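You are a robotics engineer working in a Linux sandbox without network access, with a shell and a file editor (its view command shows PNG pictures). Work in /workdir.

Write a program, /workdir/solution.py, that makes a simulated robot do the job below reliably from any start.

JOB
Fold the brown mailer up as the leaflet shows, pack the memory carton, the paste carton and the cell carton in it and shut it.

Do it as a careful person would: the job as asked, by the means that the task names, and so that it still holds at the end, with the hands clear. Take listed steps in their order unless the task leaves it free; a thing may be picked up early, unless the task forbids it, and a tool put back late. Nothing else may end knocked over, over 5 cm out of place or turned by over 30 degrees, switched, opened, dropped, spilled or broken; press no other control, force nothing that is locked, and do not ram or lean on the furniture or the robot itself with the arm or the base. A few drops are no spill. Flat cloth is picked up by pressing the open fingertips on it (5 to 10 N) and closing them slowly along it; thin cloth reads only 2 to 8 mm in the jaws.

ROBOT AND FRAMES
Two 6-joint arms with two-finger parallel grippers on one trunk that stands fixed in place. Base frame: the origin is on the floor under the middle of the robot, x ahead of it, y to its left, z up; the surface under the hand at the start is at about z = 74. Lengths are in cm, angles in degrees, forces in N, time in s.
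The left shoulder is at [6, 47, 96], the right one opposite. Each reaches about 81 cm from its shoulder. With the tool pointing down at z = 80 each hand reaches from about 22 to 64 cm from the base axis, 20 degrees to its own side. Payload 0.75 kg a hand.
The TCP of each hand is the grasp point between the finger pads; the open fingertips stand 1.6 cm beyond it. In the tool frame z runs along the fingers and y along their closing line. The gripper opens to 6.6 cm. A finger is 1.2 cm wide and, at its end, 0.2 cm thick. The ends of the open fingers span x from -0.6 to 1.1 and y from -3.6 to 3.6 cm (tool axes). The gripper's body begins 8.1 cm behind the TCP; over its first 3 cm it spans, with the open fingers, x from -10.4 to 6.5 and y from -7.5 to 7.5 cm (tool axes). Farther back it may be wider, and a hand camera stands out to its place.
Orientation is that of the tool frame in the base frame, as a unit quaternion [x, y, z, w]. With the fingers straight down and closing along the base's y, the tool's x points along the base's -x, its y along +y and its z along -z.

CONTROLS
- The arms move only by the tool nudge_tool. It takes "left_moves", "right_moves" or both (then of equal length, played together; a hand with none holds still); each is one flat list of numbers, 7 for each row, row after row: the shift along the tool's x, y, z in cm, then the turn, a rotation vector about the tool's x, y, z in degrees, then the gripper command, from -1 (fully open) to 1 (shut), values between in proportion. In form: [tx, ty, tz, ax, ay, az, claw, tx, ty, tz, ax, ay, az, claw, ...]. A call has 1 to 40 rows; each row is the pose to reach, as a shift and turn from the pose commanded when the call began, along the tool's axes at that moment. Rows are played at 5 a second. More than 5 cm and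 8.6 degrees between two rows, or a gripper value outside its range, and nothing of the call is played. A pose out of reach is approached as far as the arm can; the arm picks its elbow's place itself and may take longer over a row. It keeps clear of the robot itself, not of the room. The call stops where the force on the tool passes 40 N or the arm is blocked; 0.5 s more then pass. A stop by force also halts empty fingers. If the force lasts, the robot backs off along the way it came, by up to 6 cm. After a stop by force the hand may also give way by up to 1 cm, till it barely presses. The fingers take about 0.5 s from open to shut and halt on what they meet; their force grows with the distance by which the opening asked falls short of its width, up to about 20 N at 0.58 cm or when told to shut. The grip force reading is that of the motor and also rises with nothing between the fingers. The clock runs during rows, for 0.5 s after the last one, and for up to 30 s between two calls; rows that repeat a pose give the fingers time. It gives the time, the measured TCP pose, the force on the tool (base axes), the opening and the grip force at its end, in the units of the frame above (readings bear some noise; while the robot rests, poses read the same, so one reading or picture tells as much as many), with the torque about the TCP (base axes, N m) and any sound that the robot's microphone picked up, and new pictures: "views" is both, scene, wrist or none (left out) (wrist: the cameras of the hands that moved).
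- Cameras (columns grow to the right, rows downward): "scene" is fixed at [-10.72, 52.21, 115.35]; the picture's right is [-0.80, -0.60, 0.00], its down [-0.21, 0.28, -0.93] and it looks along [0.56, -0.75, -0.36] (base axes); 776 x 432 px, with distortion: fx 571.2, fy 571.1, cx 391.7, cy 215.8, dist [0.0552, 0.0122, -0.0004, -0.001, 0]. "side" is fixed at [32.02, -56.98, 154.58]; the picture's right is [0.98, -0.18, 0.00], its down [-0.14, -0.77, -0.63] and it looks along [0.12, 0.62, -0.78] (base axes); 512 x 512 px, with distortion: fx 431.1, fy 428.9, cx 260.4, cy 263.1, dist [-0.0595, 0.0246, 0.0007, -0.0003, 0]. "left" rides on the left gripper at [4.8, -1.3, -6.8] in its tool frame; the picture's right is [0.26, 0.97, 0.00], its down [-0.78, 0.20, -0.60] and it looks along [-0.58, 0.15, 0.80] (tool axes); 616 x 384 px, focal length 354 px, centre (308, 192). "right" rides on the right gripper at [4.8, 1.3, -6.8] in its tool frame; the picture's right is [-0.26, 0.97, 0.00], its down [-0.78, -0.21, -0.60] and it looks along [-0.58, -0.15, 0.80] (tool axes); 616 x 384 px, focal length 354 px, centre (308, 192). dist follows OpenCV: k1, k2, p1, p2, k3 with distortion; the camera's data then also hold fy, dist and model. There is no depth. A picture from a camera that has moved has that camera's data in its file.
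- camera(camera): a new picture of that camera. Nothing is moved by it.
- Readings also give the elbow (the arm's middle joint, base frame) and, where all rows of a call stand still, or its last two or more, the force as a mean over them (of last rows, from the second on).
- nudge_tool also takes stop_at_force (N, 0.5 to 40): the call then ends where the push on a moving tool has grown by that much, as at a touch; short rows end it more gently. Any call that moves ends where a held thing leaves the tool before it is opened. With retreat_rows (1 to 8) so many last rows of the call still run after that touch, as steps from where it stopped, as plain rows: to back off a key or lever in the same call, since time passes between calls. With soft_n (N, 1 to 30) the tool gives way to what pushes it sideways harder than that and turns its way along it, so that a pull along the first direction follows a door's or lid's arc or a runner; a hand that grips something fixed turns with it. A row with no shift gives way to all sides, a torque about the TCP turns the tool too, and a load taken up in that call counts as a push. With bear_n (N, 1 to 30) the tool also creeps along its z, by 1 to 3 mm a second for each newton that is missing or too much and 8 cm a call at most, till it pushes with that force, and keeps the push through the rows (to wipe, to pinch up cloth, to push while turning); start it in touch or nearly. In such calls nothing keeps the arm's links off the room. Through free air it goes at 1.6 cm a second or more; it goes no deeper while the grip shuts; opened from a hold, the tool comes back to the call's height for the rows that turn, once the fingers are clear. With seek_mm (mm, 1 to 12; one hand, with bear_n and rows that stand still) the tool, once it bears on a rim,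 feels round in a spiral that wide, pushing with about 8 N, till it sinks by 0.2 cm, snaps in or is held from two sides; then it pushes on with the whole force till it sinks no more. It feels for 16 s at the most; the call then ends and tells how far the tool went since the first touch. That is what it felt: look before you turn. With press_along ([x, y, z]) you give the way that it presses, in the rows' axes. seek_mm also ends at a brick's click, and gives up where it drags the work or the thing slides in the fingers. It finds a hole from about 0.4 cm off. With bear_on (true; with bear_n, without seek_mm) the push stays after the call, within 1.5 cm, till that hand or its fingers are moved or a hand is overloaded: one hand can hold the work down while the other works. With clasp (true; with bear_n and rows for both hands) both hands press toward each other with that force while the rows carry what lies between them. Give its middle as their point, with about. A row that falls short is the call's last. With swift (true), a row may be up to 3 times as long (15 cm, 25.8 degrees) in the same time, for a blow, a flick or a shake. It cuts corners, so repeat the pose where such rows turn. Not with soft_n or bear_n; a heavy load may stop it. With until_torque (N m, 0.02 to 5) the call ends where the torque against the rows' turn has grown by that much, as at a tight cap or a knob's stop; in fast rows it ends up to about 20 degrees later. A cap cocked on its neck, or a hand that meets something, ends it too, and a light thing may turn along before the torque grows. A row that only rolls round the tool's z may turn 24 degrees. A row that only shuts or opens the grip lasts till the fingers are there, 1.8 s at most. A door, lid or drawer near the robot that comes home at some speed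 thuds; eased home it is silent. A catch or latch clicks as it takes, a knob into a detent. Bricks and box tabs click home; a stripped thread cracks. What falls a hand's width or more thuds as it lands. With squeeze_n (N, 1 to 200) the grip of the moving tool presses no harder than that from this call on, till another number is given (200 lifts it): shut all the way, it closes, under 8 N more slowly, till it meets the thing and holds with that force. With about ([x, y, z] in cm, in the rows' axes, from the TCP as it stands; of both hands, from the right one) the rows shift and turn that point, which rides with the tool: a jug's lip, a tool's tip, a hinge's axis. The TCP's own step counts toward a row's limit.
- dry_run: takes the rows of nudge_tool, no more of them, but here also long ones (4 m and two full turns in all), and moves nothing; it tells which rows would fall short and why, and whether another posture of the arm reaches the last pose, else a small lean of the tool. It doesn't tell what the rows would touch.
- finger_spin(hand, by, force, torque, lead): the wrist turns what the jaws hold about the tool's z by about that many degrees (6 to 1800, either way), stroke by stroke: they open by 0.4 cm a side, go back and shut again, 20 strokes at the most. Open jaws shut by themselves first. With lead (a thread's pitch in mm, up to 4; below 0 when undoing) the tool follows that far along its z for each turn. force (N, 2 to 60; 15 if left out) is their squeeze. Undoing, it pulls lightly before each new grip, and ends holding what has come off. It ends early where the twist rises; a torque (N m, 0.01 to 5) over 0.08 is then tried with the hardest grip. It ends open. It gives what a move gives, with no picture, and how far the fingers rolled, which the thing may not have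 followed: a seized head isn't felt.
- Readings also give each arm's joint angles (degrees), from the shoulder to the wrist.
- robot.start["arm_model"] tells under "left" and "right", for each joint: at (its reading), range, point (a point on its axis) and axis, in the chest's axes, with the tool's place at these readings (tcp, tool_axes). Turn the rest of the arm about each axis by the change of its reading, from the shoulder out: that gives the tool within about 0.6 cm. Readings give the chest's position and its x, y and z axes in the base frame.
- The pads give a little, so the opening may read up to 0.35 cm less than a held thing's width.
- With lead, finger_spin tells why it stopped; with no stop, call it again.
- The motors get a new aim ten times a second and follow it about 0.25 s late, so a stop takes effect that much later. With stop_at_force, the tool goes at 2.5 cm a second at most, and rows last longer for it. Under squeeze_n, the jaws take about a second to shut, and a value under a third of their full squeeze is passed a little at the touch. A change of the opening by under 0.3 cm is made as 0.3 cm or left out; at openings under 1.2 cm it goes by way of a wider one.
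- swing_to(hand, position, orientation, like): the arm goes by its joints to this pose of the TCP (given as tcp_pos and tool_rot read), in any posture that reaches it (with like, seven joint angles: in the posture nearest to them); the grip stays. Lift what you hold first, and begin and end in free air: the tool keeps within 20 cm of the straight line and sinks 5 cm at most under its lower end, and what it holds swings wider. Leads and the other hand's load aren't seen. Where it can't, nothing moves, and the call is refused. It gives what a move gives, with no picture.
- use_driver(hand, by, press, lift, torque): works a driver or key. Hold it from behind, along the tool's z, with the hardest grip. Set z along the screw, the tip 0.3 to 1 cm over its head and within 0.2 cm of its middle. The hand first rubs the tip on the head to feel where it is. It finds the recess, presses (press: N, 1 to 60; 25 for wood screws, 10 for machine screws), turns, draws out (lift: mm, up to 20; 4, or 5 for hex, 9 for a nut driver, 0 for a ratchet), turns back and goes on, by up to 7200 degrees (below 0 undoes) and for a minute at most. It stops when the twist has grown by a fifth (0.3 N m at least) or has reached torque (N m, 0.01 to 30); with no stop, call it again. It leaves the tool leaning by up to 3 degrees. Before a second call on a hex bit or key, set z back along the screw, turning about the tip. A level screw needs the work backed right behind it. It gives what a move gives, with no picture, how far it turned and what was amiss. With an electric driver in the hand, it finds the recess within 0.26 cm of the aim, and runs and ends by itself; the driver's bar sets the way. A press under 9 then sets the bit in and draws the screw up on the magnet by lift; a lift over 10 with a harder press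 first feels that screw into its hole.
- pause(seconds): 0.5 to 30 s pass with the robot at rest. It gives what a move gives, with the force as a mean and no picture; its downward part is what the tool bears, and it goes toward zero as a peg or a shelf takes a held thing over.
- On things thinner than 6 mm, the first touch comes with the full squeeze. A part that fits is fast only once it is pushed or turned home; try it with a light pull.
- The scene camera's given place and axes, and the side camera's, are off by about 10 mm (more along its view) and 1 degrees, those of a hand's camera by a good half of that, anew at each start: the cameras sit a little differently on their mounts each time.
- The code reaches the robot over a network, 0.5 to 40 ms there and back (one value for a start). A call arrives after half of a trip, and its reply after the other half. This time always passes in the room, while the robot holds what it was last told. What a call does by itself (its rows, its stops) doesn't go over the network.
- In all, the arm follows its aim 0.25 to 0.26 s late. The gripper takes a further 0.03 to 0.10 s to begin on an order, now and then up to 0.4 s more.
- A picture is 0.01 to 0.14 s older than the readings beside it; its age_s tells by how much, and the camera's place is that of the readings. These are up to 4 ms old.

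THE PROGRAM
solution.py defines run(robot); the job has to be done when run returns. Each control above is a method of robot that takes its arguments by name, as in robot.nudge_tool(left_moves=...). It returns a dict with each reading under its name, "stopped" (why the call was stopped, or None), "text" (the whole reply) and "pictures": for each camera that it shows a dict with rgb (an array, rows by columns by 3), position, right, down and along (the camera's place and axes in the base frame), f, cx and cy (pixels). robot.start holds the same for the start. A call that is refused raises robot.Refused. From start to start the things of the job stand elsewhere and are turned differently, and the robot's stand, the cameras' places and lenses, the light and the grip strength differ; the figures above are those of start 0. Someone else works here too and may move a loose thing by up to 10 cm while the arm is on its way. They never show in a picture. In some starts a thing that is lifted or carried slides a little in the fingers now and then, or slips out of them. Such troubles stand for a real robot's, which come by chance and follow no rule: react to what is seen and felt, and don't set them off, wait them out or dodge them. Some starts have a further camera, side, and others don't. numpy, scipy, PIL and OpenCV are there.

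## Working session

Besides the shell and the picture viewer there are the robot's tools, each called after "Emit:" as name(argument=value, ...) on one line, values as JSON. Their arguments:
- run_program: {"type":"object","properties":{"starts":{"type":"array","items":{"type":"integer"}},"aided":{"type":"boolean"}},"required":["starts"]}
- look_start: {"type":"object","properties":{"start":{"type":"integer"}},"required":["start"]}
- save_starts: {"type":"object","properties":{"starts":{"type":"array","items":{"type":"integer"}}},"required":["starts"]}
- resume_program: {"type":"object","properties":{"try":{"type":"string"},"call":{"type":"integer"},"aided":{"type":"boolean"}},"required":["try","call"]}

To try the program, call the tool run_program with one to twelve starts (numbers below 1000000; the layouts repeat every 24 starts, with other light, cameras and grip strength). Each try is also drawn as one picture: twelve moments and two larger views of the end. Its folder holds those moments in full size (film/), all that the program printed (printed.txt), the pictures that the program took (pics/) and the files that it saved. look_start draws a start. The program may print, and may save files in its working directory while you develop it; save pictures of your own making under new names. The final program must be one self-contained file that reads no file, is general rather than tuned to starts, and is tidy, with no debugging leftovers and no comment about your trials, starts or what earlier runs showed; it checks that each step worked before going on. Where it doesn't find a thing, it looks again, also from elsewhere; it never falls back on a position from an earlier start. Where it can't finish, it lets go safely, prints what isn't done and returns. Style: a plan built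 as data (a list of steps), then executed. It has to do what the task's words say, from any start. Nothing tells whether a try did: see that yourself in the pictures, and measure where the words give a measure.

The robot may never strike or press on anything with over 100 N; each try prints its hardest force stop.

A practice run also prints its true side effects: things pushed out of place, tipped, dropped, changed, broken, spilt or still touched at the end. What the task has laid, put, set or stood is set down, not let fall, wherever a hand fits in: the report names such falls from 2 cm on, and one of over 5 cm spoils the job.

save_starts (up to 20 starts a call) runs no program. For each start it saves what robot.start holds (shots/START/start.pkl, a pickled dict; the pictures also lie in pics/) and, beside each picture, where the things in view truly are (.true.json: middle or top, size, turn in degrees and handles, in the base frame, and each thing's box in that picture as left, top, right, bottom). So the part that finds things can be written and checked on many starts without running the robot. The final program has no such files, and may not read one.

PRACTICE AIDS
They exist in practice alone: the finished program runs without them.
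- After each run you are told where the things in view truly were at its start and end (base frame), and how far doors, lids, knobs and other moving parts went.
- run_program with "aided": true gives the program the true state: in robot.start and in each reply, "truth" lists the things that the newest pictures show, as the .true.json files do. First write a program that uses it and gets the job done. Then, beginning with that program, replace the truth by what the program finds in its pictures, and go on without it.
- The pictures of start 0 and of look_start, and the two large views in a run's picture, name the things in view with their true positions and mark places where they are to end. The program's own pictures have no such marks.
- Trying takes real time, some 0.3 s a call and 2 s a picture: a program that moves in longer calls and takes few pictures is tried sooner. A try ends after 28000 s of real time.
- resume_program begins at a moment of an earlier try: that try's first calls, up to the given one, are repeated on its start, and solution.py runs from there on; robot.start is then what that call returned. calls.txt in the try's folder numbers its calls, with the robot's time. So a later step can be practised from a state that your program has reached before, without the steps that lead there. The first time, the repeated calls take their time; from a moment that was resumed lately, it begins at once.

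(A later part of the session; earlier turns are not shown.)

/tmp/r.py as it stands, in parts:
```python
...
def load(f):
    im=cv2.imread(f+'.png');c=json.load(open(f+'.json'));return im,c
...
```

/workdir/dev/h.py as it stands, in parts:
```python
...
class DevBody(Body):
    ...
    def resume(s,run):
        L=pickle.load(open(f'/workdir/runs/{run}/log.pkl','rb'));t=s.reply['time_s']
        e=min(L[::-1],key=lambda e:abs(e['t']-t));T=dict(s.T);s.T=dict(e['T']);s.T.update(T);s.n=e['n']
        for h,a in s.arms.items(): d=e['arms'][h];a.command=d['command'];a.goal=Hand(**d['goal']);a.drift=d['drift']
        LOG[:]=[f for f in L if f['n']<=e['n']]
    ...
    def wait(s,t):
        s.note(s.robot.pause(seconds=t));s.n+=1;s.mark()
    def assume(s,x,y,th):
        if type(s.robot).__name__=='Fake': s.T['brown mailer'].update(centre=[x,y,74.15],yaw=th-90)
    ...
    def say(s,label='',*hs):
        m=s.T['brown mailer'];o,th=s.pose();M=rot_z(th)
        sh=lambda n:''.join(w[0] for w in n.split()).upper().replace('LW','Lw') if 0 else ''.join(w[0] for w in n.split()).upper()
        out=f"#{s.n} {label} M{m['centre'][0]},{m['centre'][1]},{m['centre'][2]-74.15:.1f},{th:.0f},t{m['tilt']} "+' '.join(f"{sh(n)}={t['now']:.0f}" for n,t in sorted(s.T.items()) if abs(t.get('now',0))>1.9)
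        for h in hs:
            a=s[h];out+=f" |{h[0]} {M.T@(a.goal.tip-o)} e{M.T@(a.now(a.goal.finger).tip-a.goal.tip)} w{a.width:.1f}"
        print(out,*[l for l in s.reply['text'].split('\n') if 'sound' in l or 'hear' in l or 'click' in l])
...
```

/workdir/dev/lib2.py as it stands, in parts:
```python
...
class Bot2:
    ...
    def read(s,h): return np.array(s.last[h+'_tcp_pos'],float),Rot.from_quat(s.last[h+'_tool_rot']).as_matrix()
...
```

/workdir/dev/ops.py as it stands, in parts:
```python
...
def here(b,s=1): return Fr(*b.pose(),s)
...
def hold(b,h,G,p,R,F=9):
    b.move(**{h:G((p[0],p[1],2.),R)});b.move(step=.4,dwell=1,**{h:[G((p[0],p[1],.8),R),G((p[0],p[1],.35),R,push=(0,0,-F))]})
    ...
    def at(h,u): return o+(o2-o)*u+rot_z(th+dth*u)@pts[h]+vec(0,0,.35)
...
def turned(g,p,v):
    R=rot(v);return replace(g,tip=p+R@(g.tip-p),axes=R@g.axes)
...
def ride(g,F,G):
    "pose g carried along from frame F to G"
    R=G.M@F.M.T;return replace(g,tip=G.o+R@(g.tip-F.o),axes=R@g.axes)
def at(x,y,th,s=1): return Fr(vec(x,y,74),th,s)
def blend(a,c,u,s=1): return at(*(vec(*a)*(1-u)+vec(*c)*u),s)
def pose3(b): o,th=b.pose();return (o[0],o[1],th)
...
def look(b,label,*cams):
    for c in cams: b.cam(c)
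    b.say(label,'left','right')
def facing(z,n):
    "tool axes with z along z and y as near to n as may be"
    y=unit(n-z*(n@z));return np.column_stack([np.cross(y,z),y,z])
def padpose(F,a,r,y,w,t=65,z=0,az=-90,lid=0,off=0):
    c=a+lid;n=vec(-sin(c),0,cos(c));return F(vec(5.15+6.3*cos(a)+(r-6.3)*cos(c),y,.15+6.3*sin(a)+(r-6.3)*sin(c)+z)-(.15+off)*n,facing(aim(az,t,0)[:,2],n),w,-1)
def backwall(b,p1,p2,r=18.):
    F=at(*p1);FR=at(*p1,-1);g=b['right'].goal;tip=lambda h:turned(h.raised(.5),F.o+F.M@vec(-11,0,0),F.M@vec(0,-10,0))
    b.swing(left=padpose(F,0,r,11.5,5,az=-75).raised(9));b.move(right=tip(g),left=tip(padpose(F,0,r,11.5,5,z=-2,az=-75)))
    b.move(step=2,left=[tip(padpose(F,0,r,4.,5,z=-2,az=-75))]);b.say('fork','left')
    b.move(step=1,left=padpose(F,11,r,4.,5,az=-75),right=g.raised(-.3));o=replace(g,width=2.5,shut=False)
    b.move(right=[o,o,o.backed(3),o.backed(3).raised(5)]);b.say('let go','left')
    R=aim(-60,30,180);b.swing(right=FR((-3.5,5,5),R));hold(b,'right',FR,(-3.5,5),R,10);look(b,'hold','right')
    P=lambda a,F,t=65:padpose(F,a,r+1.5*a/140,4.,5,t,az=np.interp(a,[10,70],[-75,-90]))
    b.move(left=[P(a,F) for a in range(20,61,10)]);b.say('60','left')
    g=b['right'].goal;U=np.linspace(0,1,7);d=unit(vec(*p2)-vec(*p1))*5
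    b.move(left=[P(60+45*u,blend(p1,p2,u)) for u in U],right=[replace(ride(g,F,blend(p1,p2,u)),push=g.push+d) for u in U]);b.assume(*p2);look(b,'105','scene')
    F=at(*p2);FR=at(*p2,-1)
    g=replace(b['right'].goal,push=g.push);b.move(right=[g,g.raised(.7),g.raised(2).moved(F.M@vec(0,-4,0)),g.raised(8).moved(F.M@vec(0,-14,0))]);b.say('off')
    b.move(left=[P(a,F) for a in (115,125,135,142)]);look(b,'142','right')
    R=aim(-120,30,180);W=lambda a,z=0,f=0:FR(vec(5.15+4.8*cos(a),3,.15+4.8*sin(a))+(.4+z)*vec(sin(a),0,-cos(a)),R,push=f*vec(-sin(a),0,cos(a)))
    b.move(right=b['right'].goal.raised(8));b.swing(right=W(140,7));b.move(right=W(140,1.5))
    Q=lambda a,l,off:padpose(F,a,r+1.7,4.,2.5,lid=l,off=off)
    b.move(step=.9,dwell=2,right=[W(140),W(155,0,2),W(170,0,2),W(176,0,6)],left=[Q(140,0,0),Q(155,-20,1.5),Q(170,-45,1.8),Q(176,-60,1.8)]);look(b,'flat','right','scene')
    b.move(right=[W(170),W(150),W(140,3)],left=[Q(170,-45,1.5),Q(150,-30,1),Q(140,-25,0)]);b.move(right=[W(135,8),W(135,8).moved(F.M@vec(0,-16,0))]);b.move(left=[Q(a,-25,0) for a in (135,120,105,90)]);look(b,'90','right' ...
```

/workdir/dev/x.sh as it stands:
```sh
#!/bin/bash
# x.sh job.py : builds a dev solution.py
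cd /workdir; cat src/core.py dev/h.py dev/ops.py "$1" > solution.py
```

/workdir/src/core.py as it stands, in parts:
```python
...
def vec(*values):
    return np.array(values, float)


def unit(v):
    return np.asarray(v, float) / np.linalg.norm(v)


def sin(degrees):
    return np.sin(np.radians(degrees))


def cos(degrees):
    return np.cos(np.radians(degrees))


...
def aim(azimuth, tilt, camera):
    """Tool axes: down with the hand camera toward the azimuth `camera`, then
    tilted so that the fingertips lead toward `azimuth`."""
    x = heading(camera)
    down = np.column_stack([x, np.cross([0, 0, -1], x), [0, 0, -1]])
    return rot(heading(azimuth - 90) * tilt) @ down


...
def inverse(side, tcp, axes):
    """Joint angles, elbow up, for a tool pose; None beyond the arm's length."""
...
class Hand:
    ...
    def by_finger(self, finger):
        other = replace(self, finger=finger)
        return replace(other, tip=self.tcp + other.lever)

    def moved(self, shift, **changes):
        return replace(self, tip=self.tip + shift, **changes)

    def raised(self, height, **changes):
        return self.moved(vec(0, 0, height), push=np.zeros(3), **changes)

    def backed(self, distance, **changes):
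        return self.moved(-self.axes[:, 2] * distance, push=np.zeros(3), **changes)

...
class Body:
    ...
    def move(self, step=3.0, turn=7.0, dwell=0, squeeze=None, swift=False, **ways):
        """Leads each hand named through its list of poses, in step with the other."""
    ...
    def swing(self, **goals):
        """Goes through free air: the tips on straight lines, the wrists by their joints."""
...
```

Emit:
resume_program(try="036_start20", call=13, aided=true)

```text
start 20: the program ran to its end; ended at 63 s after 27 calls; force stops 0; side effects: wj mailer on the floor; picture: runs/038_start20/film.png
truly, at the start (base frame, cm): brown mailer middle [34.5, -7.5, 74.1], turned -103.0 degrees; memory carton middle [42.7, 19.2, 74.8], turned -171.0 degrees; brown mailer inside top [34.9, -7.6, 74.3], turned -103.0 degrees; paste carton middle [67.5, 13.2, 74.9], turned 131.0 degrees; cell carton middle [48.7, 9.3, 74.8], turned 88.0 degrees; brown mailer back wall middle [42.6, -9.3, 74.1], turned to -0.0 degrees (shut 90.0, open 0.0); brown mailer front wall middle [26.5, -5.7, 74.1], turned to 0.0 degrees (shut 90.0, open 0.0); brown mailer right outer wall middle [31.9, -19.3, 74.1], turned to -0.0 degrees (shut 90.0, open 0.0); brown mailer right back ear middle [40.1, -19.8, 74.1], turned to 0.0 degrees (shut 90.0, open 0.0); brown mailer right front ear middle [24.2, -16.3, 74.1], turned to -0.0 degrees (shut 90.0, open 0.0); brown mailer right wall top middle [31.2, -22.7, 74.1], turned to -0.0 degrees (shut 90.0, open 0.0); brown mailer left outer wall middle [37.1, 4.2, 74.1], turned to -0.0 degrees (shut 90.0, open 0.0); brown mailer left back ear middle [44.8, 1.2, 74.1], turned to 0.0 degrees (shut 90.0, open 0.0); brown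 mailer left front ear middle [28.9, 4.7, 74.1], turned to -0.0 degrees (shut 90.0, open 0.0); brown mailer lid middle [50.6, -11.1, 74.1], turned to -0.0 degrees (shut 90.0, open 0.0); brown mailer right inner wall middle [30.4, -26.0, 74.1], turned to -0.0 degrees (shut 90.0, open 0.0)
truly, at the end (base frame, cm): brown mailer middle [13.7, -34.5, 2.8], turned -147.0 degrees; memory carton middle [42.7, 19.2, 74.8], turned -171.0 degrees; paste carton middle [67.5, 13.2, 74.9], turned 131.0 degrees; cell carton middle [48.7, 9.3, 74.8], turned 88.0 degrees; washing basket middle [40.0, -54.0, 75.7], turned -90.0 degrees; screen cloth middle [44.0, -56.5, 76.4], its own corners [[36.9, -47.5, 74.5], [35.0, -54.0, 74.5], [51.7, -60.8, 77.8], [50.2, -51.3, 76.7]], 29% lying open; cloth tray middle [63.5, -57.0, 75.2], turned -90.0 degrees; leaflet middle [89.6, 5.9, 87.3], turned -81.0 degrees
truly, parts that move: brown mailer back wall turns from 90 (shut) to 0 (open) degrees: -0 at the start, -0.3 to 87.3 on the way, 50.6 at the end; brown mailer front wall turns from 90 (shut) to 0 (open) degrees: 0 at the start, 0 to 1.5 on the way, 1 at the end; brown mailer right outer wall turns from 90 (shut) to 0 (open) degrees: -0 at the start, -0.1 to 4.3 on the way, 0.3 at the end; brown mailer right back ear turns from 90 (shut) to 0 (open) degrees: 0 at the start, 0 to 2.5 on the way, 1.1 at the end; brown mailer right front ear turns from 90 (shut) to 0 (open) degrees: -0 at the start, -0 to 2.7 on the way, 1.3 at the end; brown mailer right wall top turns from 90 (shut) to 0 (open) degrees: -0 at the start, -0 to 9.1 on the way, 0.6 at the end; brown mailer left outer wall turns from 90 (shut) to 0 (open) degrees: -0 at the start, -0 to -0 on the way, -0 at the end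; brown mailer left back ear turns from 90 (shut) to 0 (open) degrees: 0 at the start, 0 to 0.5 on the way, 0.5 at the end
#17 fork M37.4,-12.0,1.2,12,t8 RIW=36 ROW=4 RWT=9 |l [23.2  5.   4.5] e[ 0.9  0.6 -0.3] w5.0
#19 let go M37.1,-11.9,0.8,12,t5 BW=2 L=2 RIW=19 |l [23.4  4.8  3.4] e[ 0.2  0.1 -0.3] w5.0
#23 hold M37.2,-11.9,-0.1,11,t0 BW=8 L=6 RIW=19 |l [23.2  5.2  3.4] e[ 0.2  0.1 -0.3] w5.0 |r [-2.9 -4.2  0.3] e[-0.2  0.1  0.1] w0.0
#24 60 M37.2,-11.9,0.0,11,t1 BW=48 L=11 RIW=19 |l [15.   5.1 16.2] e[ 0.7  0.5 -1.3] w5.0
#26 105 M41.5,-9.6,-0.1,20,t0 BW=87 L=10 RIW=18 RLW=-6 TF=4 |l [ 2.5  4.  18.7] e[ 1.6  0.3 -0.4] w5.0 |r [-2.5 -4.4  0.3] e[0.1 0.  0.1] w0.0
#27 off M33.0,-18.7,0.6,46,t4 BW=51 L=2 RIW=18
#29 142 M13.5,-35.0,-69.2,-57,t34 BW=51 L=2 RIW=18 |l [-13.1  30.9  12.3] e[-0.   0.2 -0.2] w5.0 |r [10.7 28.8  8.3] e[-0.3 -0.   0.1] w0.0 heard: thud
#35 flat M13.7,-34.5,-71.4,-57,t30 BW=51 L=2 RIW=18 |l [-11.   35.   13.5] e[ 0.1 -0.1 -0.1] w2.5 |r [-2.5 37.7  0.9] e[ 0.4 -0.5 -0.7] w0.0
#40 90 M13.7,-34.5,-71.4,-57,t30 BW=51 L=2 RIW=18 |l [-5.2 50.1 18.5] e[ 0.   0.1 -0.2] w2.5 |r [15.1 38.8  9.5] e[-0.2 -0.2 -0.7] w0.0
```

```bash
cd /workdir
python3 - <<'E'
s=open('/workdir/dev/ops.py').read();i=s.index('def padpose');s=s[:i]
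s+='''def padpose(F,a,r,y,w,t=65,z=0,az=-90,lid=0,off=0,f=0):
    c=a+lid;n=vec(-sin(c),0,cos(c));return F(vec(5.15+6.3*cos(a)+(r-6.3)*cos(c),y,.15+6.3*sin(a)+(r-6.3)*sin(c)+z)-(.15+off)*n,facing(aim(az,t,0)[:,2],n),w,-1,n*f)
def backwall(b,p1,r=18.,y=3.5):
    F=at(*p1);FR=at(*p1,-1);g=b['right'].goal;tip=lambda h:turned(h.raised(.5),F.o+F.M@vec(-11,0,0),F.M@vec(0,-10,0))
    b.swing(left=padpose(F,0,r,11.5,5,az=-75).raised(9));b.move(right=tip(g),left=tip(padpose(F,0,r,11.5,5,z=-2,az=-75)))
    b.move(step=2,left=[tip(padpose(F,0,r,y,5,z=-2,az=-75))]);b.say('fork','left')
    b.move(step=1,left=padpose(F,11,r,y,5,az=-75),right=g.raised(-.3));o=replace(g,width=2.5,shut=False)
    b.move(right=[o,o,o.backed(3),o.backed(3).raised(3)]);b.say('let go','left');FR=here(b,-1)
    R=aim(-90,40,180);b.move(right=FR((0,14.2,6),R));hold(b,'right',FR,(0,14.2),R,16);look(b,'hold','right')
    F=here(b);FR=here(b,-1)
    P=lambda a,f=1.3:padpose(F,a,r+1.2*a/140,y,5,az=np.interp(a,[10,70],[-75,-90]),f=f)
    for A in(range(20,61,10),range(70,111,10),range(120,151,10)): b.move(left=[P(a) for a in A]);look(b,str(A[-1]),'scene')
def backwall2(b,p2,r=19.3,y=3.5):
    g=b['right'].goal;b.move(right=[g.raised(.7),g.raised(1).backed(4),g.raised(9).backed(4)]);look(b,'off','right')
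    F=here(b);FR=here(b,-1);p1=pose3(b)
    R=aim(-120,30,180);W=lambda a,z=0,f=0,F=FR:F(vec(5.15+4.8*cos(a),2,.15+4.8*sin(a))+(.4+z)*vec(sin(a),0,-cos(a)),R,push=f*vec(-sin(a),0,cos(a)))
    b.swing(right=W(140,8));b.move(right=W(140,1.5))
    Q=lambda a,l,off,F=F:padpose(F,a,r,y,2.5,lid=l,off=off)
    b.move(step=.9,dwell=2,right=[W(143),W(155,0,4),W(170,0,5),W(177,0,9)],left=[Q(145,5,0),Q(155,-10,1.),Q(170,-40,1.8),Q(177,-60,1.8)]);look(b,'flat','right','scene')
    U=np.linspace(0,1,6);d=unit(vec(*p2)-vec(*p1))*vec(4,4,0);g=b['right'].goal
    b.move(step=1.2,left=[Q(177,-60,1.8,blend(p1,p2,u)) for u in U],right=[replace(ride(g,F,blend(p1,p2,u)),push=g.push+d) for u in U]);b.assume(*p2);look(b,'dragged','right')
    F=here(b);FR=here(b,-1)
    b.move(step=1.2,right=[W(177,0,9,FR),W(170,0,4,FR),W(150,0,2,FR),W(135,0,1,FR),W(110,0,0,FR)],left=[Q(177,-60,1.8,F),Q(170,-45,1.5,F),Q(150,-30,1,F),Q(135,-25,1,F),Q(110,-25,1,F)]);look(b,'eased','right')
    b.move(right=[W(110,3,0,FR),W(110,3,0,FR).moved(F.M@vec(2,-16,0))]);b.move(left=[Q(a,-25,1,F) for a in (100,90)]);look(b,'90','right','scene')
'''
open('/workdir/dev/ops.py','w').write(s)
E
cat > /tmp/j.py <<'E'
def job(b):
    b.resume('036_start20');p0=pose3(b);p1=(38,-10.5,12);g=b['right'].goal
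    b.move(step=2,right=[ride(g,at(*p0),blend(p0,p1,u)) for u in np.linspace(0,1,4)]);b.assume(*p1)
    backwall(b,p1);backwall2(b,(43,-9,12))
E
dev/x.sh /tmp/j.py; python3 dev/fake2.py 20 036 13 | cut -c1-170
```

```text
#17 fork M38,-10.5,0.0,12,t0 RIW=38 RWT=7 |l [22.9  3.5  4.5] e[-0.  -0.1 -0.3] w5.0
#19 let go M38,-10.5,0.0,12,t0 RIW=38 RWT=7 |l [22.8  3.5  3.4] e[-0.1 -0.1 -0.2] w5.0
#23 hold M38,-10.5,0.0,12,t0 RIW=38 RWT=7 |l [22.8  3.5  3.4] e[-0.1 -0.1 -0.2] w5.0 |r [  0.  -14.2   0.3] e[-2.2 -1.7 -2.7] w0.0
#25 60 M38,-10.5,0.0,12,t0 RIW=38 RWT=7 |l [14.5  3.5 16.1] e[-1.3 -0.6  0.8] w5.0 |r [  0.  -14.2   0.3] e[-2.2 -1.7 -2.7] w0.0
#27 110 M38,-10.5,0.0,12,t0 RIW=38 RWT=7 |l [-1.2  3.5 18. ] e[-1.2 -0.2  0.4] w5.0 |r [  0.  -14.2   0.3] e[-2.2 -1.7 -2.7] w0.0
#29 150 M38,-10.5,0.0,12,t0 RIW=38 RWT=7 |l [-11.5   3.5   9.9] e[-0.8  0.3 -0.9] w5.0 |r [  0.  -14.2   0.3] e[-2.2 -1.7 -2.7] w0.0
#31 off M38,-10.5,0.0,12,t0 RIW=38 RWT=7 |l [-11.5   3.5   9.9] e[-0.8  0.3 -0.9] w5.0 |r [ -0.  -16.8  12.4] e[ 0.3 -0.   0.7] w0.0
#36 flat M38,-10.5,0.0,12,t0 RIW=38 RWT=7 |l [-5.3  3.5 12.9] e[ 0.  -0.3  1.1] w2.5 |r [ 0.4 -2.   0.8] e[-0.9 -1.6 -2.1] w0.0
#38 dragged M43,-9,0.0,12,t0 RIW=38 RWT=7 |l [-5.3  3.5 12.9] e[-0.1 -0.2 -0.1] w2.5 |r [ 0.4 -2.   0.8] e[ 0.8 -2.3 -1.8] w0.0
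#40 eased M43,-9,0.0,12,t0 RIW=38 RWT=7 |l [ 5.3  3.5 18.9] e[-0.1 -0.2 -0.2] w2.5 |r [ 3.9 -2.   4.8] e[ 0.  -0.1 -0.2] w0.0
#44 90 M43,-9,0.0,12,t0 RIW=38 RWT=7 |l [11.7  3.5 17.7] e[-0.1 -0.1 -0.2] w2.5 |r [  8.7 -18.    5.8] e[-0.  -0.1 -0.2] w0.0
```

```bash
cd /workdir; python3 - <<'E'
s=open('/workdir/dev/ops.py').read();i=s.index("    for A in(range(20,61,10)")
s=s[:i]+'''    for A in(range(20,61,10),range(70,111,10)): b.move(left=[P(a) for a in A]);look(b,str(A[-1]),'right')
    b.move(left=[P(a,(a-60)/40) for a in (100,90,80,70,60)]);look(b,'back','right')
    p1=pose3(b);F=at(*p1);U=np.linspace(0,1,6);d=unit(vec(*p2)-vec(*p1))*vec(7,7,0);g=b['right'].goal;l=b['left'].goal
    b.move(step=1.2,left=[ride(l,F,blend(p1,p2,u)) for u in U]+[ride(l,F,at(*p2))],right=[replace(ride(g,F,blend(p1,p2,u)),push=g.push+d) for u in U]+[replace(ride(g,F,at(*p2)),push=g.push)]);b.assume(*p2);look(b,'dragged','right')
    F=here(b);P=lambda a,f=1.3:padpose(F,a,r+1.2*a/140,y,5,np.interp(a,[130,170],[65,35]),az=np.interp(a,[50,100],[-75,-90]),f=f)
    for A in(range(70,131,10),range(140,171,10)): b.move(left=[P(a) for a in A]);look(b,str(A[-1]),'scene','right')
    b.move(left=[P(a,(a-85)/60) for a in range(160,79,-10)]);look(b,'80','right','scene')
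def frontwall(b,y=6.5):
    F=here(b);g=b['right'].goal;b.move(right=[g.raised(.7),g.raised(1).backed(4),g.raised(9).backed(4)])
    l=b['left'].goal;l=replace(l,width=.3).by_finger(0);b.move(dwell=2,squeeze=10,left=replace(l,shut=True));l=b['left'].goal
    R=aim(25,45,115);S=lambda a,r=4.7,f=0,x=0,z=0:F((-5.15-r*cos(a)-x,y,.25+r*sin(a)+z),R,3.5,1,f*vec(sin(a),0,cos(a)))
    b.swing(right=S(0,x=3,z=7));b.move(left=turned(l,F.o+F.M@vec(5.15,0,0),F.M@vec(0,20,0)),right=S(0,x=3,z=.7));look(b,'tipped','right','scene')
    b.move(step=1,right=S(0,4.2));b.move(left=turned(l,F.o+F.M@vec(5.15,0,0),F.M@vec(0,6,0)));o=replace(b['left'].goal,shut=False,width=4)
    b.move(squeeze=200,left=[o,o,o.backed(9)]);look(b,'left off','right');F=here(b)
    RL=aim(-90,40,180);b.swing(left=F((-1,14.2,6),RL));hold(b,'left',F,(-1,14.2),RL,16);look(b,'hold','left');F=here(b)
    for A in((20,35,50,65),(80,95,110,125),(140,155,170,177)): b.move(right=[S(a,f=5) for a in A]);look(b,str(A[-1]),'left')
    b.move(right=[S(a,f=(a-85)/20) for a in (170,155,140,125,110,95,85)]+[S(85,x=2)]);look(b,'rest','left','scene')
'''
s=s.replace('def backwall(b,p1,r=18.','def backwall(b,p1,p2,r=18.')
open('/workdir/dev/ops.py','w').write(s)
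E
cat > /tmp/j.py <<'E'
def job(b):
    b.resume('036_start20');p0=pose3(b);p1=(36.5,-10.5,10);g=b['right'].goal
    b.move(step=2,right=[ride(g,at(*p0),blend(p0,p1,u)) for u in np.linspace(0,1,4)]);b.assume(*p1)
    backwall(b,p1,(43,-9,10));frontwall(b)
E
dev/x.sh /tmp/j.py; python3 dev/fake2.py 20 036 13 | cut -c1-170; python3 - <<'E'
exec(open('/workdir/src/core.py').read())
print(aim(25,45,115).round(2))
E
```

```text
#17 fork M36.5,-10.5,0.0,10,t0 RIW=38 RWT=7 |l [22.9  3.5  4.5] e[-0.  -0.1 -0.3] w5.0
#19 let go M36.5,-10.5,0.0,10,t0 RIW=38 RWT=7 |l [22.8  3.5  3.4] e[-0.1 -0.1 -0.2] w5.0
#23 hold M36.5,-10.5,0.0,10,t0 RIW=38 RWT=7 |l [22.8  3.5  3.4] e[-0.1 -0.1 -0.2] w5.0 |r [ -0.  -14.2   0.3] e[-2.  -1.6 -2.5] w0.0
#25 60 M36.5,-10.5,0.0,10,t0 RIW=38 RWT=7 |l [14.5  3.5 16.1] e[-1.3 -0.6  0.8] w5.0 |r [ -0.  -14.2   0.3] e[-2.  -1.6 -2.5] w0.0
#27 110 M36.5,-10.5,0.0,10,t0 RIW=38 RWT=7 |l [-1.2  3.5 18. ] e[-1.2 -0.2  0.4] w5.0 |r [ -0.  -14.2   0.3] e[-2.  -1.6 -2.5] w0.0
#29 back M36.5,-10.5,0.0,10,t0 RIW=38 RWT=7 |l [14.5  3.5 16.1] e[ 0.1 -0.1 -0.2] w5.0 |r [ -0.  -14.2   0.3] e[-2.  -1.6 -2.5] w0.0
#31 dragged M43,-9,0.0,10,t0 RIW=38 RWT=7 |l [14.5  3.5 16.1] e[-0.1 -0.1 -0.2] w5.0 |r [ -0.  -14.2   0.3] e[-2.5 -1.9 -3.2] w0.0
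#34 130 M43,-9,0.0,10,t0 RIW=38 RWT=7 |l [-7.   3.5 14.9] e[-1.2 -0.  -0.9] w5.0 |r [ -0.  -14.2   0.3] e[-2.5 -1.9 -3.2] w0.0
#37 170 M43,-9,0.0,10,t0 RIW=38 RWT=7 |l [-14.    3.5   3.7] e[-0.4  0.  -0.5] w5.0 |r [ -0.  -14.2   0.3] e[-2.5 -1.9 -3.2] w0.0
#40 80 M43,-9,0.0,10,t0 RIW=38 RWT=7 |l [ 8.5  3.5 18.5] e[ 0.2 -0.1 -0.2] w5.0 |r [ -0.  -14.2   0.3] e[-2.5 -1.9 -3.2] w0.0
#47 tipped M43,-9,0.0,10,t0 RIW=38 RWT=7 |l [14.5  3.5 16.3] e[ 0.  -0.  -0.3] w0.0 |r [-12.9   6.5   1. ] e[ 0.1  0.3 -0.1] w3.5
#51 left off M43,-9,0.0,10,t0 RIW=38 RWT=7 |l [ 9.9 11.6 22. ] e[-0.2  0.1  0.6] w5.9 |r [-9.4  6.5  0.2] e[-0.   0.3 -0.2] w3.5
#55 hold M43,-9,0.0,10,t0 RIW=38 RWT=7 |l [-1.  14.2  0.3] e[-1.   2.2 -3.3] w0.0 |r [-9.4  6.5  0.2] e[-0.   0.3 -0.2] w3.5
#57 65 M43,-9,0.0,10,t0 RIW=38 RWT=7 |l [-1.  14.2  0.3] e[-1.   2.2 -3.3] w0.0 |r [-7.1  6.5  4.5] e[ 2.3 -0.8  1.8] w3.5
#59 125 M43,-9,0.0,10,t0 RIW=38 RWT=7 |l [-1.  14.2  0.3] e[-1.   2.2 -3.3] w0.0 |r [-2.5  6.5  4.1] e[ 1.4 -1.4 -0.3] w3.5
#61 177 M43,-9,0.0,10,t0 RIW=38 RWT=7 |l [-1.  14.2  0.3] e[-1.   2.2 -3.3] w0.0 |r [-0.5  6.5  0.5] e[-0.5 -0.2 -1.2] w3.5
#64 rest M43,-9,0.0,10,t0 RIW=38 RWT=7 |l [-1.  14.2  0.3] e[-1.   2.2 -3.3] w0.0 |r [-7.6  6.5  4.9] e[-0.   0.1  0.6] w3.5
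[[-0.42  0.64  0.64]
 [ 0.91  0.3   0.3 ]
 [ 0.    0.71 -0.71]]
```

```bash
cd /workdir; sed -i 's/R,3.5,1,f\*vec(sin(a),0,cos(a)))/R,3.5,-1,f*vec(sin(a),0,cos(a)))/' dev/ops.py; dev/x.sh /tmp/j.py; python3 dev/fake2.py 20 036 13 | cut -c1-170 | grep -v '^#[1-5]'
```

```text
#60 177 M43,-9,0.0,10,t0 RIW=38 RWT=7 |l [-1.  14.2  0.3] e[-1.   2.2 -3.3] w0.0 |r [-0.5  6.5  0.5] e[-0.5 -0.1 -1.1] w3.5
#63 rest M43,-9,0.0,10,t0 RIW=38 RWT=7 |l [-1.  14.2  0.3] e[-1.   2.2 -3.3] w0.0 |r [-7.6  6.5  4.9] e[0.  0.  0.6] w3.5
```

Emit:
resume_program(try="036_start20", call=13, aided=true)

```text
start 20: the program ran to its end; ended at 55 s after 21 calls; force stops 0; side effects: wj mailer flap is still touched; wj mailer right side is still touched; picture: runs/039_start20/film.png
truly, at the start (base frame, cm): brown mailer middle [34.5, -7.5, 74.1], turned -103.0 degrees; memory carton middle [42.7, 19.2, 74.8], turned -171.0 degrees; brown mailer inside top [34.9, -7.6, 74.3], turned -103.0 degrees; paste carton middle [67.5, 13.2, 74.9], turned 131.0 degrees; cell carton middle [48.7, 9.3, 74.8], turned 88.0 degrees; brown mailer back wall middle [42.6, -9.3, 74.1], turned to -0.0 degrees (shut 90.0, open 0.0); brown mailer front wall middle [26.5, -5.7, 74.1], turned to 0.0 degrees (shut 90.0, open 0.0); brown mailer right outer wall middle [31.9, -19.3, 74.1], turned to -0.0 degrees (shut 90.0, open 0.0); brown mailer right back ear middle [40.1, -19.8, 74.1], turned to 0.0 degrees (shut 90.0, open 0.0); brown mailer right front ear middle [24.2, -16.3, 74.1], turned to -0.0 degrees (shut 90.0, open 0.0); brown mailer right wall top middle [31.2, -22.7, 74.1], turned to -0.0 degrees (shut 90.0, open 0.0); brown mailer left outer wall middle [37.1,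 4.2, 74.1], turned to -0.0 degrees (shut 90.0, open 0.0); brown mailer left back ear middle [44.8, 1.2, 74.1], turned to 0.0 degrees (shut 90.0, open 0.0); brown mailer left front ear middle [28.9, 4.7, 74.1], turned to -0.0 degrees (shut 90.0, open 0.0); brown mailer lid middle [50.6, -11.1, 74.1], turned to -0.0 degrees (shut 90.0, open 0.0); brown mailer right inner wall middle [30.4, -26.0, 74.1], turned to -0.0 degrees (shut 90.0, open 0.0)
truly, at the end (base frame, cm): brown mailer middle [42.2, -9.6, 74.2], turned -76.0 degrees; memory carton middle [42.7, 19.2, 74.8], turned -171.0 degrees; brown mailer inside top [42.6, -9.5, 74.3], turned -76.0 degrees; paste carton middle [67.5, 13.2, 74.9], turned 131.0 degrees; cell carton middle [48.7, 9.3, 74.8], turned 88.0 degrees; brown mailer right wall top middle [46.0, -24.6, 74.1], turned to 1.2 degrees (shut 90.0, open 0.0); brown mailer right outer wall middle [45.2, -21.2, 74.1], turned to -0.1 degrees (shut 90.0, open 0.0); brown mailer right inner wall middle [46.8, -27.7, 75.2], turned to 18.5 degrees (shut 90.0, open 0.0); brown mailer right back ear middle [48.1, -19.2, 76.6], turned to -1.4 degrees (shut 90.0, open 0.0); brown mailer tuck flap middle [34.9, -11.4, 88.3], turned to 0.7 degrees (shut 90.0, open 0.0); brown mailer right lid wing middle [42.6, -19.8, 82.8], turned to -0.6 degrees (shut 90.0, open 0.0); brown mailer left lid wing middle [37.7, -0.4, 82.8], turned to -0.2 degrees (shut 90.0, open 0.0); brown mailer right front ear middle [37.0, -22.0, 74.2], turned to 1.2 degrees (shut 90.0, open 0.0); brown mailer lid middle [40.2, -10.1, 82.8], turned to 7.4 degrees (shut 90.0, open 0.0); brown mailer left front ear middle [31.7, -1.1, 74.2], turned to 0.9 degrees (shut 90.0, open 0.0);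 brown mailer front wall middle [34.2, -11.6, 74.2], turned to 1.0 degrees (shut 90.0, open 0.0)
truly, parts that move: brown mailer back wall turns from 90 (shut) to 0 (open) degrees: -0 at the start, -0.3 to 107.1 on the way, 56.6 at the end; brown mailer front wall turns from 90 (shut) to 0 (open) degrees: 0 at the start, 0 to 1 on the way, 1 at the end; brown mailer right outer wall turns from 90 (shut) to 0 (open) degrees: -0 at the start, -0.2 to 5.2 on the way, -0.1 at the end; brown mailer right back ear turns from 90 (shut) to 0 (open) degrees: 0 at the start, -1.4 to 4.1 on the way, -1.4 at the end; brown mailer right front ear turns from 90 (shut) to 0 (open) degrees: -0 at the start, -0 to 4.4 on the way, 1.2 at the end; brown mailer right wall top turns from 90 (shut) to 0 (open) degrees: -0 at the start, -0 to 9.1 on the way, 1.2 at the end; brown mailer left outer wall turns from 90 (shut) to 0 (open) degrees: -0 at the start, -0 to -0 on the way, -0 at the end; brown mailer left back ear turns from 90 (shut) to 0 (open) degrees: 0 at the start, 0 to 0.5 on the way, 0.5 at the end
#17 fork M36.5,-11.7,1.2,10,t8 RIW=36 ROW=5 RWT=9 |l [23.1  4.7  4.5] e[ 1.   0.8 -0.2] w5.0
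#19 let go M35.9,-11.6,0.9,9,t5 RIW=19 |l [23.5  4.9  3.4] e[ 0.3  0.1 -0.3] w5.0
#23 hold M35.8,-11.8,0.8,9,t5 BW=5 L=3 RBE=4 RFE=4 RIW=19 ROW=5 RWT=2 |l [23.7  5.1  3.4] e[ 0.2  0.1 -0.3] w5.0 |r [  0.1 -14.    0.3] e[-0.2 -0.  -0. ] w0.0
#25 60 M35.8,-11.9,1.2,9,t7 BW=47 L=14 RFE=4 RIW=19 ROW=5 RWT=3 |l [14.6  3.6 16.1] e[ 0.3  0.2 -0.8] w5.0 |r [  0.1 -13.9   0.3] e[-0.2 -0.  -0. ] w0.0
#27 110 M35.8,-11.8,0.2,9,t1 BW=107 L=9 RIW=19 RWT=2 |l [-1.2  3.5 18. ] e[-0.6 -0.1 -0.8] w5.0 |r [  0.1 -14.    0.3] e[-0.2 -0.  -0. ] w0.0
#29 back M35.8,-11.8,-0.1,9,t0 BW=59 L=3 RIW=19 RWT=2 |l [14.5  3.5 16.1] e[-0.   0.  -0.3] w5.0 |r [  0.1 -14.    0.3] e[-0.2 -0.  -0. ] w0.0
#31 dragged M42.3,-9.5,-0.1,14,t0 BW=57 L=3 RIW=18 |l [15.5  2.8 16.1] e[-0.1 -0.1 -0.2] w5.0 |r [ -0.  -13.7   0.3] e[ 0.  -0.5 -0.1] w0.0
#34 130 M42.2,-9.6,0.0,14,t0 BW=57 L=7 RIW=18 |l [-6.9  3.6 14.9] e[-0.5  0.  -0.3] w5.0 |r [  0.1 -13.6   0.3] e[-0.  -0.5 -0.1] w0.0
FAILED the left arm can't reach [29.6 -9.1 82.4]
#34 fail M42.2,-9.6,0.0,14,t0 BW=57 L=7 RIW=18 |l [-6.9  3.6 14.9] e[-0.5  0.  -0.3] w5.0 |r [  0.1 -13.6   0.3] e[-0.  -0.5 -0.1] w0.0
```

```bash
cd /workdir; python3 - <<'E'
s=open('/workdir/dev/ops.py').read()
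s=s.replace('''    F=here(b);P=lambda a,f=1.3:padpose(F,a,r+1.2*a/140,y,5,np.interp(a,[130,170],[65,35]),az=np.interp(a,[50,100],[-75,-90]),f=f)''','''def backwall2(b,r=18.,y=3.5):
    F=here(b);P=lambda a,f=1.3:padpose(F,a,r+1.2*a/140,y,5,np.interp(a,[130,170],[65,42]),az=np.interp(a,[50,100,150],[-75,-95,-120]),f=f)''')
open('/workdir/dev/ops.py','w').write(s)
E
cat > /tmp/j.py <<'E'
def job(b):
    b.resume('039_start20');backwall2(b);frontwall(b)
E
dev/x.sh /tmp/j.py; python3 dev/fake2.py 20 039 31 | cut -c1-170 | grep -v '^#[1-5]'
```

```text
#61 177 M42.3,-9.5,-0.1,14,t0 BW=57 L=3 RIW=18 |l [-1.  14.2  0.3] e[-0.7  2.3 -3.2] w0.0 |r [-0.5  6.5  0.5] e[-0.5 -0.1 -1.1] w3.5
#64 rest M42.3,-9.5,-0.1,14,t0 BW=57 L=3 RIW=18 |l [-1.  14.2  0.3] e[-0.7  2.3 -3.2] w0.0 |r [-7.6  6.5  4.9] e[0.  0.1 0.6] w3.5
```

Emit:
resume_program(try="039_start20", call=31, aided=true)

```text
start 20: the program ran to its end; ended at 76 s after 14 calls; force stops 0; side effects: wj mailer flap is still touched; picture: runs/040_start20/film.png
truly, at the start (base frame, cm): brown mailer middle [34.5, -7.5, 74.1], turned -103.0 degrees; memory carton middle [42.7, 19.2, 74.8], turned -171.0 degrees; brown mailer inside top [34.9, -7.6, 74.3], turned -103.0 degrees; paste carton middle [67.5, 13.2, 74.9], turned 131.0 degrees; cell carton middle [48.7, 9.3, 74.8], turned 88.0 degrees; brown mailer back wall middle [42.6, -9.3, 74.1], turned to -0.0 degrees (shut 90.0, open 0.0); brown mailer front wall middle [26.5, -5.7, 74.1], turned to 0.0 degrees (shut 90.0, open 0.0); brown mailer right outer wall middle [31.9, -19.3, 74.1], turned to -0.0 degrees (shut 90.0, open 0.0); brown mailer right back ear middle [40.1, -19.8, 74.1], turned to 0.0 degrees (shut 90.0, open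 0.0); brown mailer right front ear middle [24.2, -16.3, 74.1], turned to -0.0 degrees (shut 90.0, open 0.0); brown mailer right wall top middle [31.2, -22.7, 74.1], turned to -0.0 degrees (shut 90.0, open 0.0); brown mailer left outer wall middle [37.1, 4.2, 74.1], turned to -0.0 degrees (shut 90.0, open 0.0); brown mailer left back ear middle [44.8, 1.2, 74.1], turned to 0.0 degrees (shut 90.0, open 0.0); brown mailer left front ear middle [28.9, 4.7, 74.1], turned to -0.0 degrees (shut 90.0, open 0.0); brown mailer lid middle [50.6, -11.1, 74.1], turned to -0.0 degrees (shut 90.0, open 0.0); brown mailer right inner wall middle [30.4, -26.0, 74.1], turned to -0.0 degrees (shut 90.0, open 0.0)
truly, at the end (base frame, cm): brown mailer middle [42.0, -10.8, 74.7], turned -70.0 degrees; memory carton middle [42.7, 19.2, 74.8], turned -171.0 degrees; brown mailer inside top [42.4, -10.6, 74.8], turned -70.0 degrees; paste carton middle [67.5, 13.2, 74.9], turned 131.0 degrees; cell carton middle [48.7, 9.3, 74.8], turned 88.0 degrees; brown mailer tuck flap middle [52.9, -6.8, 91.9], turned to 0.1 degrees (shut 90.0, open 0.0); brown mailer left front ear middle [30.6, -3.5, 75.6], turned to 0.9 degrees (shut 90.0, open 0.0); brown mailer left lid wing middle [47.6, 1.9, 84.4], turned to 0.3 degrees (shut 90.0, open 0.0); brown mailer lid middle [51.1, -7.5, 84.4], turned to 17.8 degrees (shut 90.0, open 0.0); brown mailer front wall middle [34.3, -13.7, 75.5], turned to 1.0 degrees (shut 90.0, open 0.0); brown mailer left outer wall middle [37.8, 0.5, 74.8], turned to 0.1 degrees (shut 90.0, open 0.0); brown mailer left wall top middle [36.6, 3.7, 74.8], turned to 0.3 degrees (shut 90.0, open 0.0); brown mailer back wall middle [48.4, -8.4, 76.9], turned to 63.2 degrees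 (shut 90.0, open 0.0); brown mailer left back ear middle [44.6, 1.6, 76.8], turned to -1.3 degrees (shut 90.0, open 0.0); brown mailer right lid wing middle [54.6, -16.8, 84.3], turned to -0.6 degrees (shut 90.0, open 0.0); brown mailer left inner wall middle [35.4, 6.9, 74.9], turned to 0.2 degrees (shut 90.0, open 0.0)
truly, parts that move: brown mailer back wall turns from 90 (shut) to 0 (open) degrees: -0 at the start, -0.3 to 107.1 on the way, 63.2 at the end; brown mailer front wall turns from 90 (shut) to 0 (open) degrees: 0 at the start, 0 to 1 on the way, 1 at the end; brown mailer right outer wall turns from 90 (shut) to 0 (open) degrees: -0 at the start, -0.2 to 5.2 on the way, -0 at the end; brown mailer right back ear turns from 90 (shut) to 0 (open) degrees: 0 at the start, -5.3 to 4.1 on the way, -1.3 at the end; brown mailer right front ear turns from 90 (shut) to 0 (open) degrees: -0 at the start, -0 to 4.4 on the way, 1.2 at the end; brown mailer right wall top turns from 90 (shut) to 0 (open) degrees: -0 at the start, -0 to 9.1 on the way, 1.2 at the end; brown mailer left outer wall turns from 90 (shut) to 0 (open) degrees: -0 at the start, -0 to 0.1 on the way, 0.1 at the end; brown mailer left back ear turns from 90 (shut) to 0 (open) degrees: 0 at the start, -1.3 to 0.5 on the way, -1.3 at the end
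#34 130 M42.2,-9.6,0.0,14,t0 BW=57 L=8 RIW=18 |l [-6.9  3.6 14.9] e[-0.5  0.1 -0.5] w5.0 |r [  0.1 -13.6   0.3] e[-0.  -0.5 -0.1] w0.0
#37 170 M42.2,-9.6,0.0,14,t0 BW=57 L=46 RBE=-5 RIW=18 TF=3 |l [-13.9   3.6   3.7] e[ 0.4  0.1 -0.1] w5.0 |r [  0.1 -13.6   0.3] e[-0.  -0.5 -0.1] w0.0
#40 80 M42.2,-9.6,-0.1,14,t0 BW=75 L=20 RIW=18 |l [ 8.7  3.6 18.5] e[ 0.  -0.1 -0.2] w5.0 |r [  0.1 -13.6   0.3] e[-0.1 -0.5 -0.1] w0.0
FAILED out of reach
#45 fail M42.0,-10.8,0.5,20,t5 BW=63 L=18 RIW=18 |l [11.5  3.5 17.7] e[0. 0. 0.] w0.2 |r [-10.2   9.4   8.3] e[0. 0. 0.] w3.5
```

```bash
cd /workdir
python3 - <<'E'
import pickle,numpy as np
np.set_printoptions(precision=1,suppress=True)
L=pickle.load(open('/workdir/runs/040_start20/log.pkl','rb'))
exec(open('/workdir/src/core.py').read())
for e in L[-4:]: print(e['n'],e['r']['right_joint angles'],inverse('right',*e['arms']['right']['command']))
print(L[-1]['r']['text'][:700])
d=pickle.load(open('/workdir/shots/20/start.pkl','rb'))
print([j['range'] for j in d['arm_model']['right']['joints']] if 'joints' in d['arm_model']['right'] else d['arm_model']['right'])
E
```

```text
42 [10.7, 25.7, 0.0, 100.5, 46.9, 60.1, -26.2] [ 10.6  24.7  99.9  46.3  60.1 -25.7]
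43 [65.5, 19.4, 0.0, 123.5, -88.3, 22.9, -134.1] [  65.5   20.   123.6  -87.7   22.5 -135.1]
44 [70.8, 19.5, 0.0, 125.5, -101.5, 18.9, -145.0] [  71.    18.8  126.  -102.1   18.8 -144.9]
45 [70.8, 20.0, 0.0, 125.7, -105.6, 19.4, -140.9] [  70.8   20.   125.8 -105.5   19.5 -140.9]
time_s: 76.4
left_tcp_pos: [50.25, -2.32, 91.47]
left_tool_rot: [0.716, -0.464, 0.388, 0.348]
left_wrist_force: [-8.9, 6.0, 2.9]
left_wrist_torque: [-0.13, -0.03, 0.15]
left_grip_width: 0.24
left_gripper_force: 10.9
left_joint angles: [39.1, 41.7, 0.0, 75.8, 82.3, 31.5, 89.8]
left_elbow: [24.89, 31.59, 114.41]
right_tcp_pos: [26.78, -6.79, 82.78]
right_tool_rot: [0.383, 0.847, 0.339, 0.143]
right_wrist_force: [1.2, 0.6, 3.8]
right_wrist_torque: [0.02, 0.26, 0.05]
right_grip_width: 3.51
right_gripper_force: 0.0
right_joint angles: [70.8, 20.0, 0.0, 125.7, -105.6, 19.4, -140.9]
right_elbow: [11.18, -32.01, 122.11]
right hand out of reach, approached as far as the arm can: row 1 (row 1: the arm
{'at': [53.56, 23.74, 0.0, 65.71, 0.0, 91.54, 53.23], 'range': [[-175.0, 175.0], [-104.0, 70.0], [0.0, 0.0], [2.0, 178.0], [-175.0, 175.0], [-105.0, 126.0], [-175.0, 175.0]], 'point': [[6.0, -47.0, -4.81], [6.0, -47.0, 0.0], [6.0, -47.0, 0.0], [16.41, -32.9, 25.06], [28.29, -16.81, 25.26], [34.23, -8.76, 25.35], [34.12, -8.91, 14.88]], 'axis': [[0.0, 0.0, 1.0], [-0.8045, 0.5939, 0.0], [0.0, 0.0, 0.0], [-0.8045, 0.5939, 0.0], [0.5939, 0.8045, 0.0096], [-0.8045, 0.5939, 0.0], [-0.0102, -0.0139, -0.9999]], 'slides': [False, False, False, False, False, False, False], 'tcp': [34.03, -9.04, 5.38], 'tool_axes': [[-0.9999, -0.0049, 0.0095], [-0.005, 0.9999, -0.0139], [-0.0094, -0.0139, -0.9999]]}
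```

```bash
cd /workdir; python3 - <<'E'
import pickle
L=pickle.load(open('/workdir/runs/040_start20/log.pkl','rb'))
print(L[-1]['r']['text'][690:1100])
E
grep -h "meet the robot" -r runs/*/printed.txt | head -3; ls dev
```

```text
1: the arm would meet the robot's body; short by 1.7 cm and 1.0 degrees)
left joints allow a turn about the tool's z of: [260.0, -80.0]
right joints allow a turn about the tool's z of: [0.0, -30.0]
chest position: [0.01, 0.01, 96.0]
chest axes: [[1.0, 0.0, 0.0], [0.0, 1.0, 0.0], [0.0, 0.0, 1.0]]
STOPPED None ["right hand out of reach, approached as far as the arm can: row 1 (row 1: the arm would meet the robot's body; short by 0.4 cm and 1.0 degrees)"]
cal.py
exp_pinch.py
fake.py
fake2.py
finger.py
flat.py
h.py
kin.py
lib0.py
lib1.py
lib2.py
maps.py
mont.py
ops.py
ops_old.py
x.sh
```

```bash
cd /workdir; python3 - <<'E'
s=open('/workdir/dev/ops.py').read()
s=s.replace('''    p1=pose3(b);F=at(*p1);U=''','''    drag(b,p2)
def drag(b,p2):
    p1=pose3(b);F=at(*p1);U=''')
s=s.replace("np.interp(a,[130,170],[65,42]),az=np.interp(a,[50,100,150],[-75,-95,-120])","65,az=np.interp(a,[70,110,150],[-70,-90,-110])")
s=s.replace("range(140,171,10)): b.move(left=[P(a) for a in A]);look(b,str(A[-1]),'scene','right')","(140,149)): b.move(left=[P(a) for a in A]);look(b,str(A[-1]),'left','right')")
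s=s.replace("range(160,79,-10)]);look(b,'80'","range(140,79,-10)]+[P(75,0)]);look(b,'75'")
s=s.replace("(140,155,170,177))","(135,145),(155,))").replace("(170,155,140,125,110,95,85)]+[S(85,x=2)]","(140,125,110,95,80)]+[S(70,x=1)]").replace("f=(a-85)/20","f=(a-75)/15")
s=s.replace("R=aim(25,45,115)","R=aim(15,42,105)")
open('/workdir/dev/ops.py','w').write(s)
E
cat > /tmp/j.py <<'E'
def job(b):
    b.resume('039_start20');l=b['left'].goal;b.move(left=turned(l,l.tip,vec(0,0,12)));drag(b,(45.5,-8,14));backwall2(b);frontwall(b)
E
dev/x.sh /tmp/j.py; python3 dev/fake2.py 20 039 31 | cut -c1-170 | grep -v '^#[1-5]'
```

```text
#60 65 M45.5,-8,0.0,14,t0 BW=57 L=3 RIW=18 |l [-1.  14.2  0.3] e[-1.   2.3 -3.3] w0.0 |r [-7.1  6.5  4.5] e[ 2.2 -0.9  1.8] w3.5
FAILED the right arm can't reach [38.1 -3.1 78.9]
#60 fail M45.5,-8,0.0,14,t0 BW=57 L=3 RIW=18 |l [-1.  14.2  0.3] e[-1.   2.3 -3.3] w0.0 |r [-7.1  6.5  4.5] e[ 2.2 -0.9  1.8] w3.5
```

```bash
cd /workdir; cat > dev/q.py <<'E'
exec(open('/workdir/src/core.py').read());exec(open('/workdir/dev/h.py').read());exec(open('/workdir/dev/ops.py').read())
def Q(h,hand):
    q=inverse(h,hand.tcp,hand.axes);return None if q is None else q.round().astype(int)
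E
python3 - <<'E'
exec(open('/workdir/dev/q.py').read())
F=at(45.5,-8,14)
for az,t,c,fi in((15,42,105,-1),(0,42,90,-1),(0,42,-90,1),(-10,40,80,-1)):
  R=aim(az,t,c);S=lambda a,r=4.7,x=0,z=0:F((-5.15-r*cos(a)-x,6.5,.25+r*sin(a)+z),R,3.5,fi)
  print(az,t,c,[Q('right',S(a,x=3*(a==0))) for a in(0,90,150)])
E
```

```text
15 42 105 [array([  68,   36,  112,  -96,   25, -142]), array([  60,   35,  100,  -70,   21, -177]), array([ 56,  42,  92, -67,  19, 177])]
0 42 90 [array([  72,   38,  106,  -76,   36, -148]), array([  63,   38,   94,  -63,   35, -171]), array([  60,   44,   86,  -61,   33, -176])]
0 42 -90 [array([ 72,  39, 105, -75,  36,  31]), array([ 64,  38,  93, -62,  36,   8]), array([ 60,  45,  85, -60,  34,   3])]
-10 40 80 [array([  72,   40,  100,  -63,   42, -152]), array([  64,   40,   88,  -54,   44, -172]), array([  61,   47,   79,  -53,   43, -176])]
```

```bash
cd /workdir; sed -i 's/R=aim(15,42,105)/R=aim(5,42,-85)/; s/R,3.5,-1,f\*vec(sin(a),0,cos(a)))/R,3.5,1,f*vec(sin(a),0,cos(a)))/' dev/ops.py; dev/x.sh /tmp/j.py; python3 dev/fake2.py 20 039 31 | cut -c1-170 | grep -v '^#[1-5]'
```

```text
#61 125 M45.5,-8,0.0,14,t0 BW=57 L=3 RIW=18 |l [-1.  14.2  0.3] e[-1.   2.3 -3.3] w0.0 |r [-2.5  6.5  4.1] e[ 1.3 -1.3 -0.3] w3.5
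#63 145 M45.5,-8,0.0,14,t0 BW=57 L=3 RIW=18 |l [-1.  14.2  0.3] e[-1.   2.3 -3.3] w0.0 |r [-1.3  6.5  2.9] e[ 0.7 -1.  -0.7] w3.5
#65 155 M45.5,-8,0.0,14,t0 BW=57 L=3 RIW=18 |l [-1.  14.2  0.3] e[-1.   2.3 -3.3] w0.0 |r [-0.9  6.5  2.2] e[ 0.3 -0.8 -0.9] w3.5
#68 rest M45.5,-8,0.0,14,t0 BW=57 L=3 RIW=18 |l [-1.  14.2  0.3] e[-1.   2.3 -3.3] w0.0 |r [-7.8  6.5  4.7] e[0.  0.  0.6] w3.5
```

```bash
cd /workdir; cat >> dev/ops.py <<'E'
    b.move(right=[S(a,f=(a-70)/15) for a in (80,95,110,125,140,155)]+[S(165,f=12),S(175,f=14)],dwell=2);look(b,'hard','left');b.wait(15);look(b,'hard2','left')
    b.move(right=[S(a,f=(a-75)/15) for a in (165,155,140,125,110,95,80)]+[S(70,x=1)]);look(b,'rest2','left','scene');b.wait(20);look(b,'rest3','left','right')
E
dev/x.sh /tmp/j.py; python3 dev/fake2.py 20 039 31 | cut -c1-70 | tail -2
```

```text
#75 rest2 M45.5,-8,0.0,14,t0 BW=57 L=3 RIW=18 |l [-1.  14.2  0.3] e[-1
#78 rest3 M45.5,-8,0.0,14,t0 BW=57 L=3 RIW=18 |l [-1.  14.2  0.3] e[-1
```

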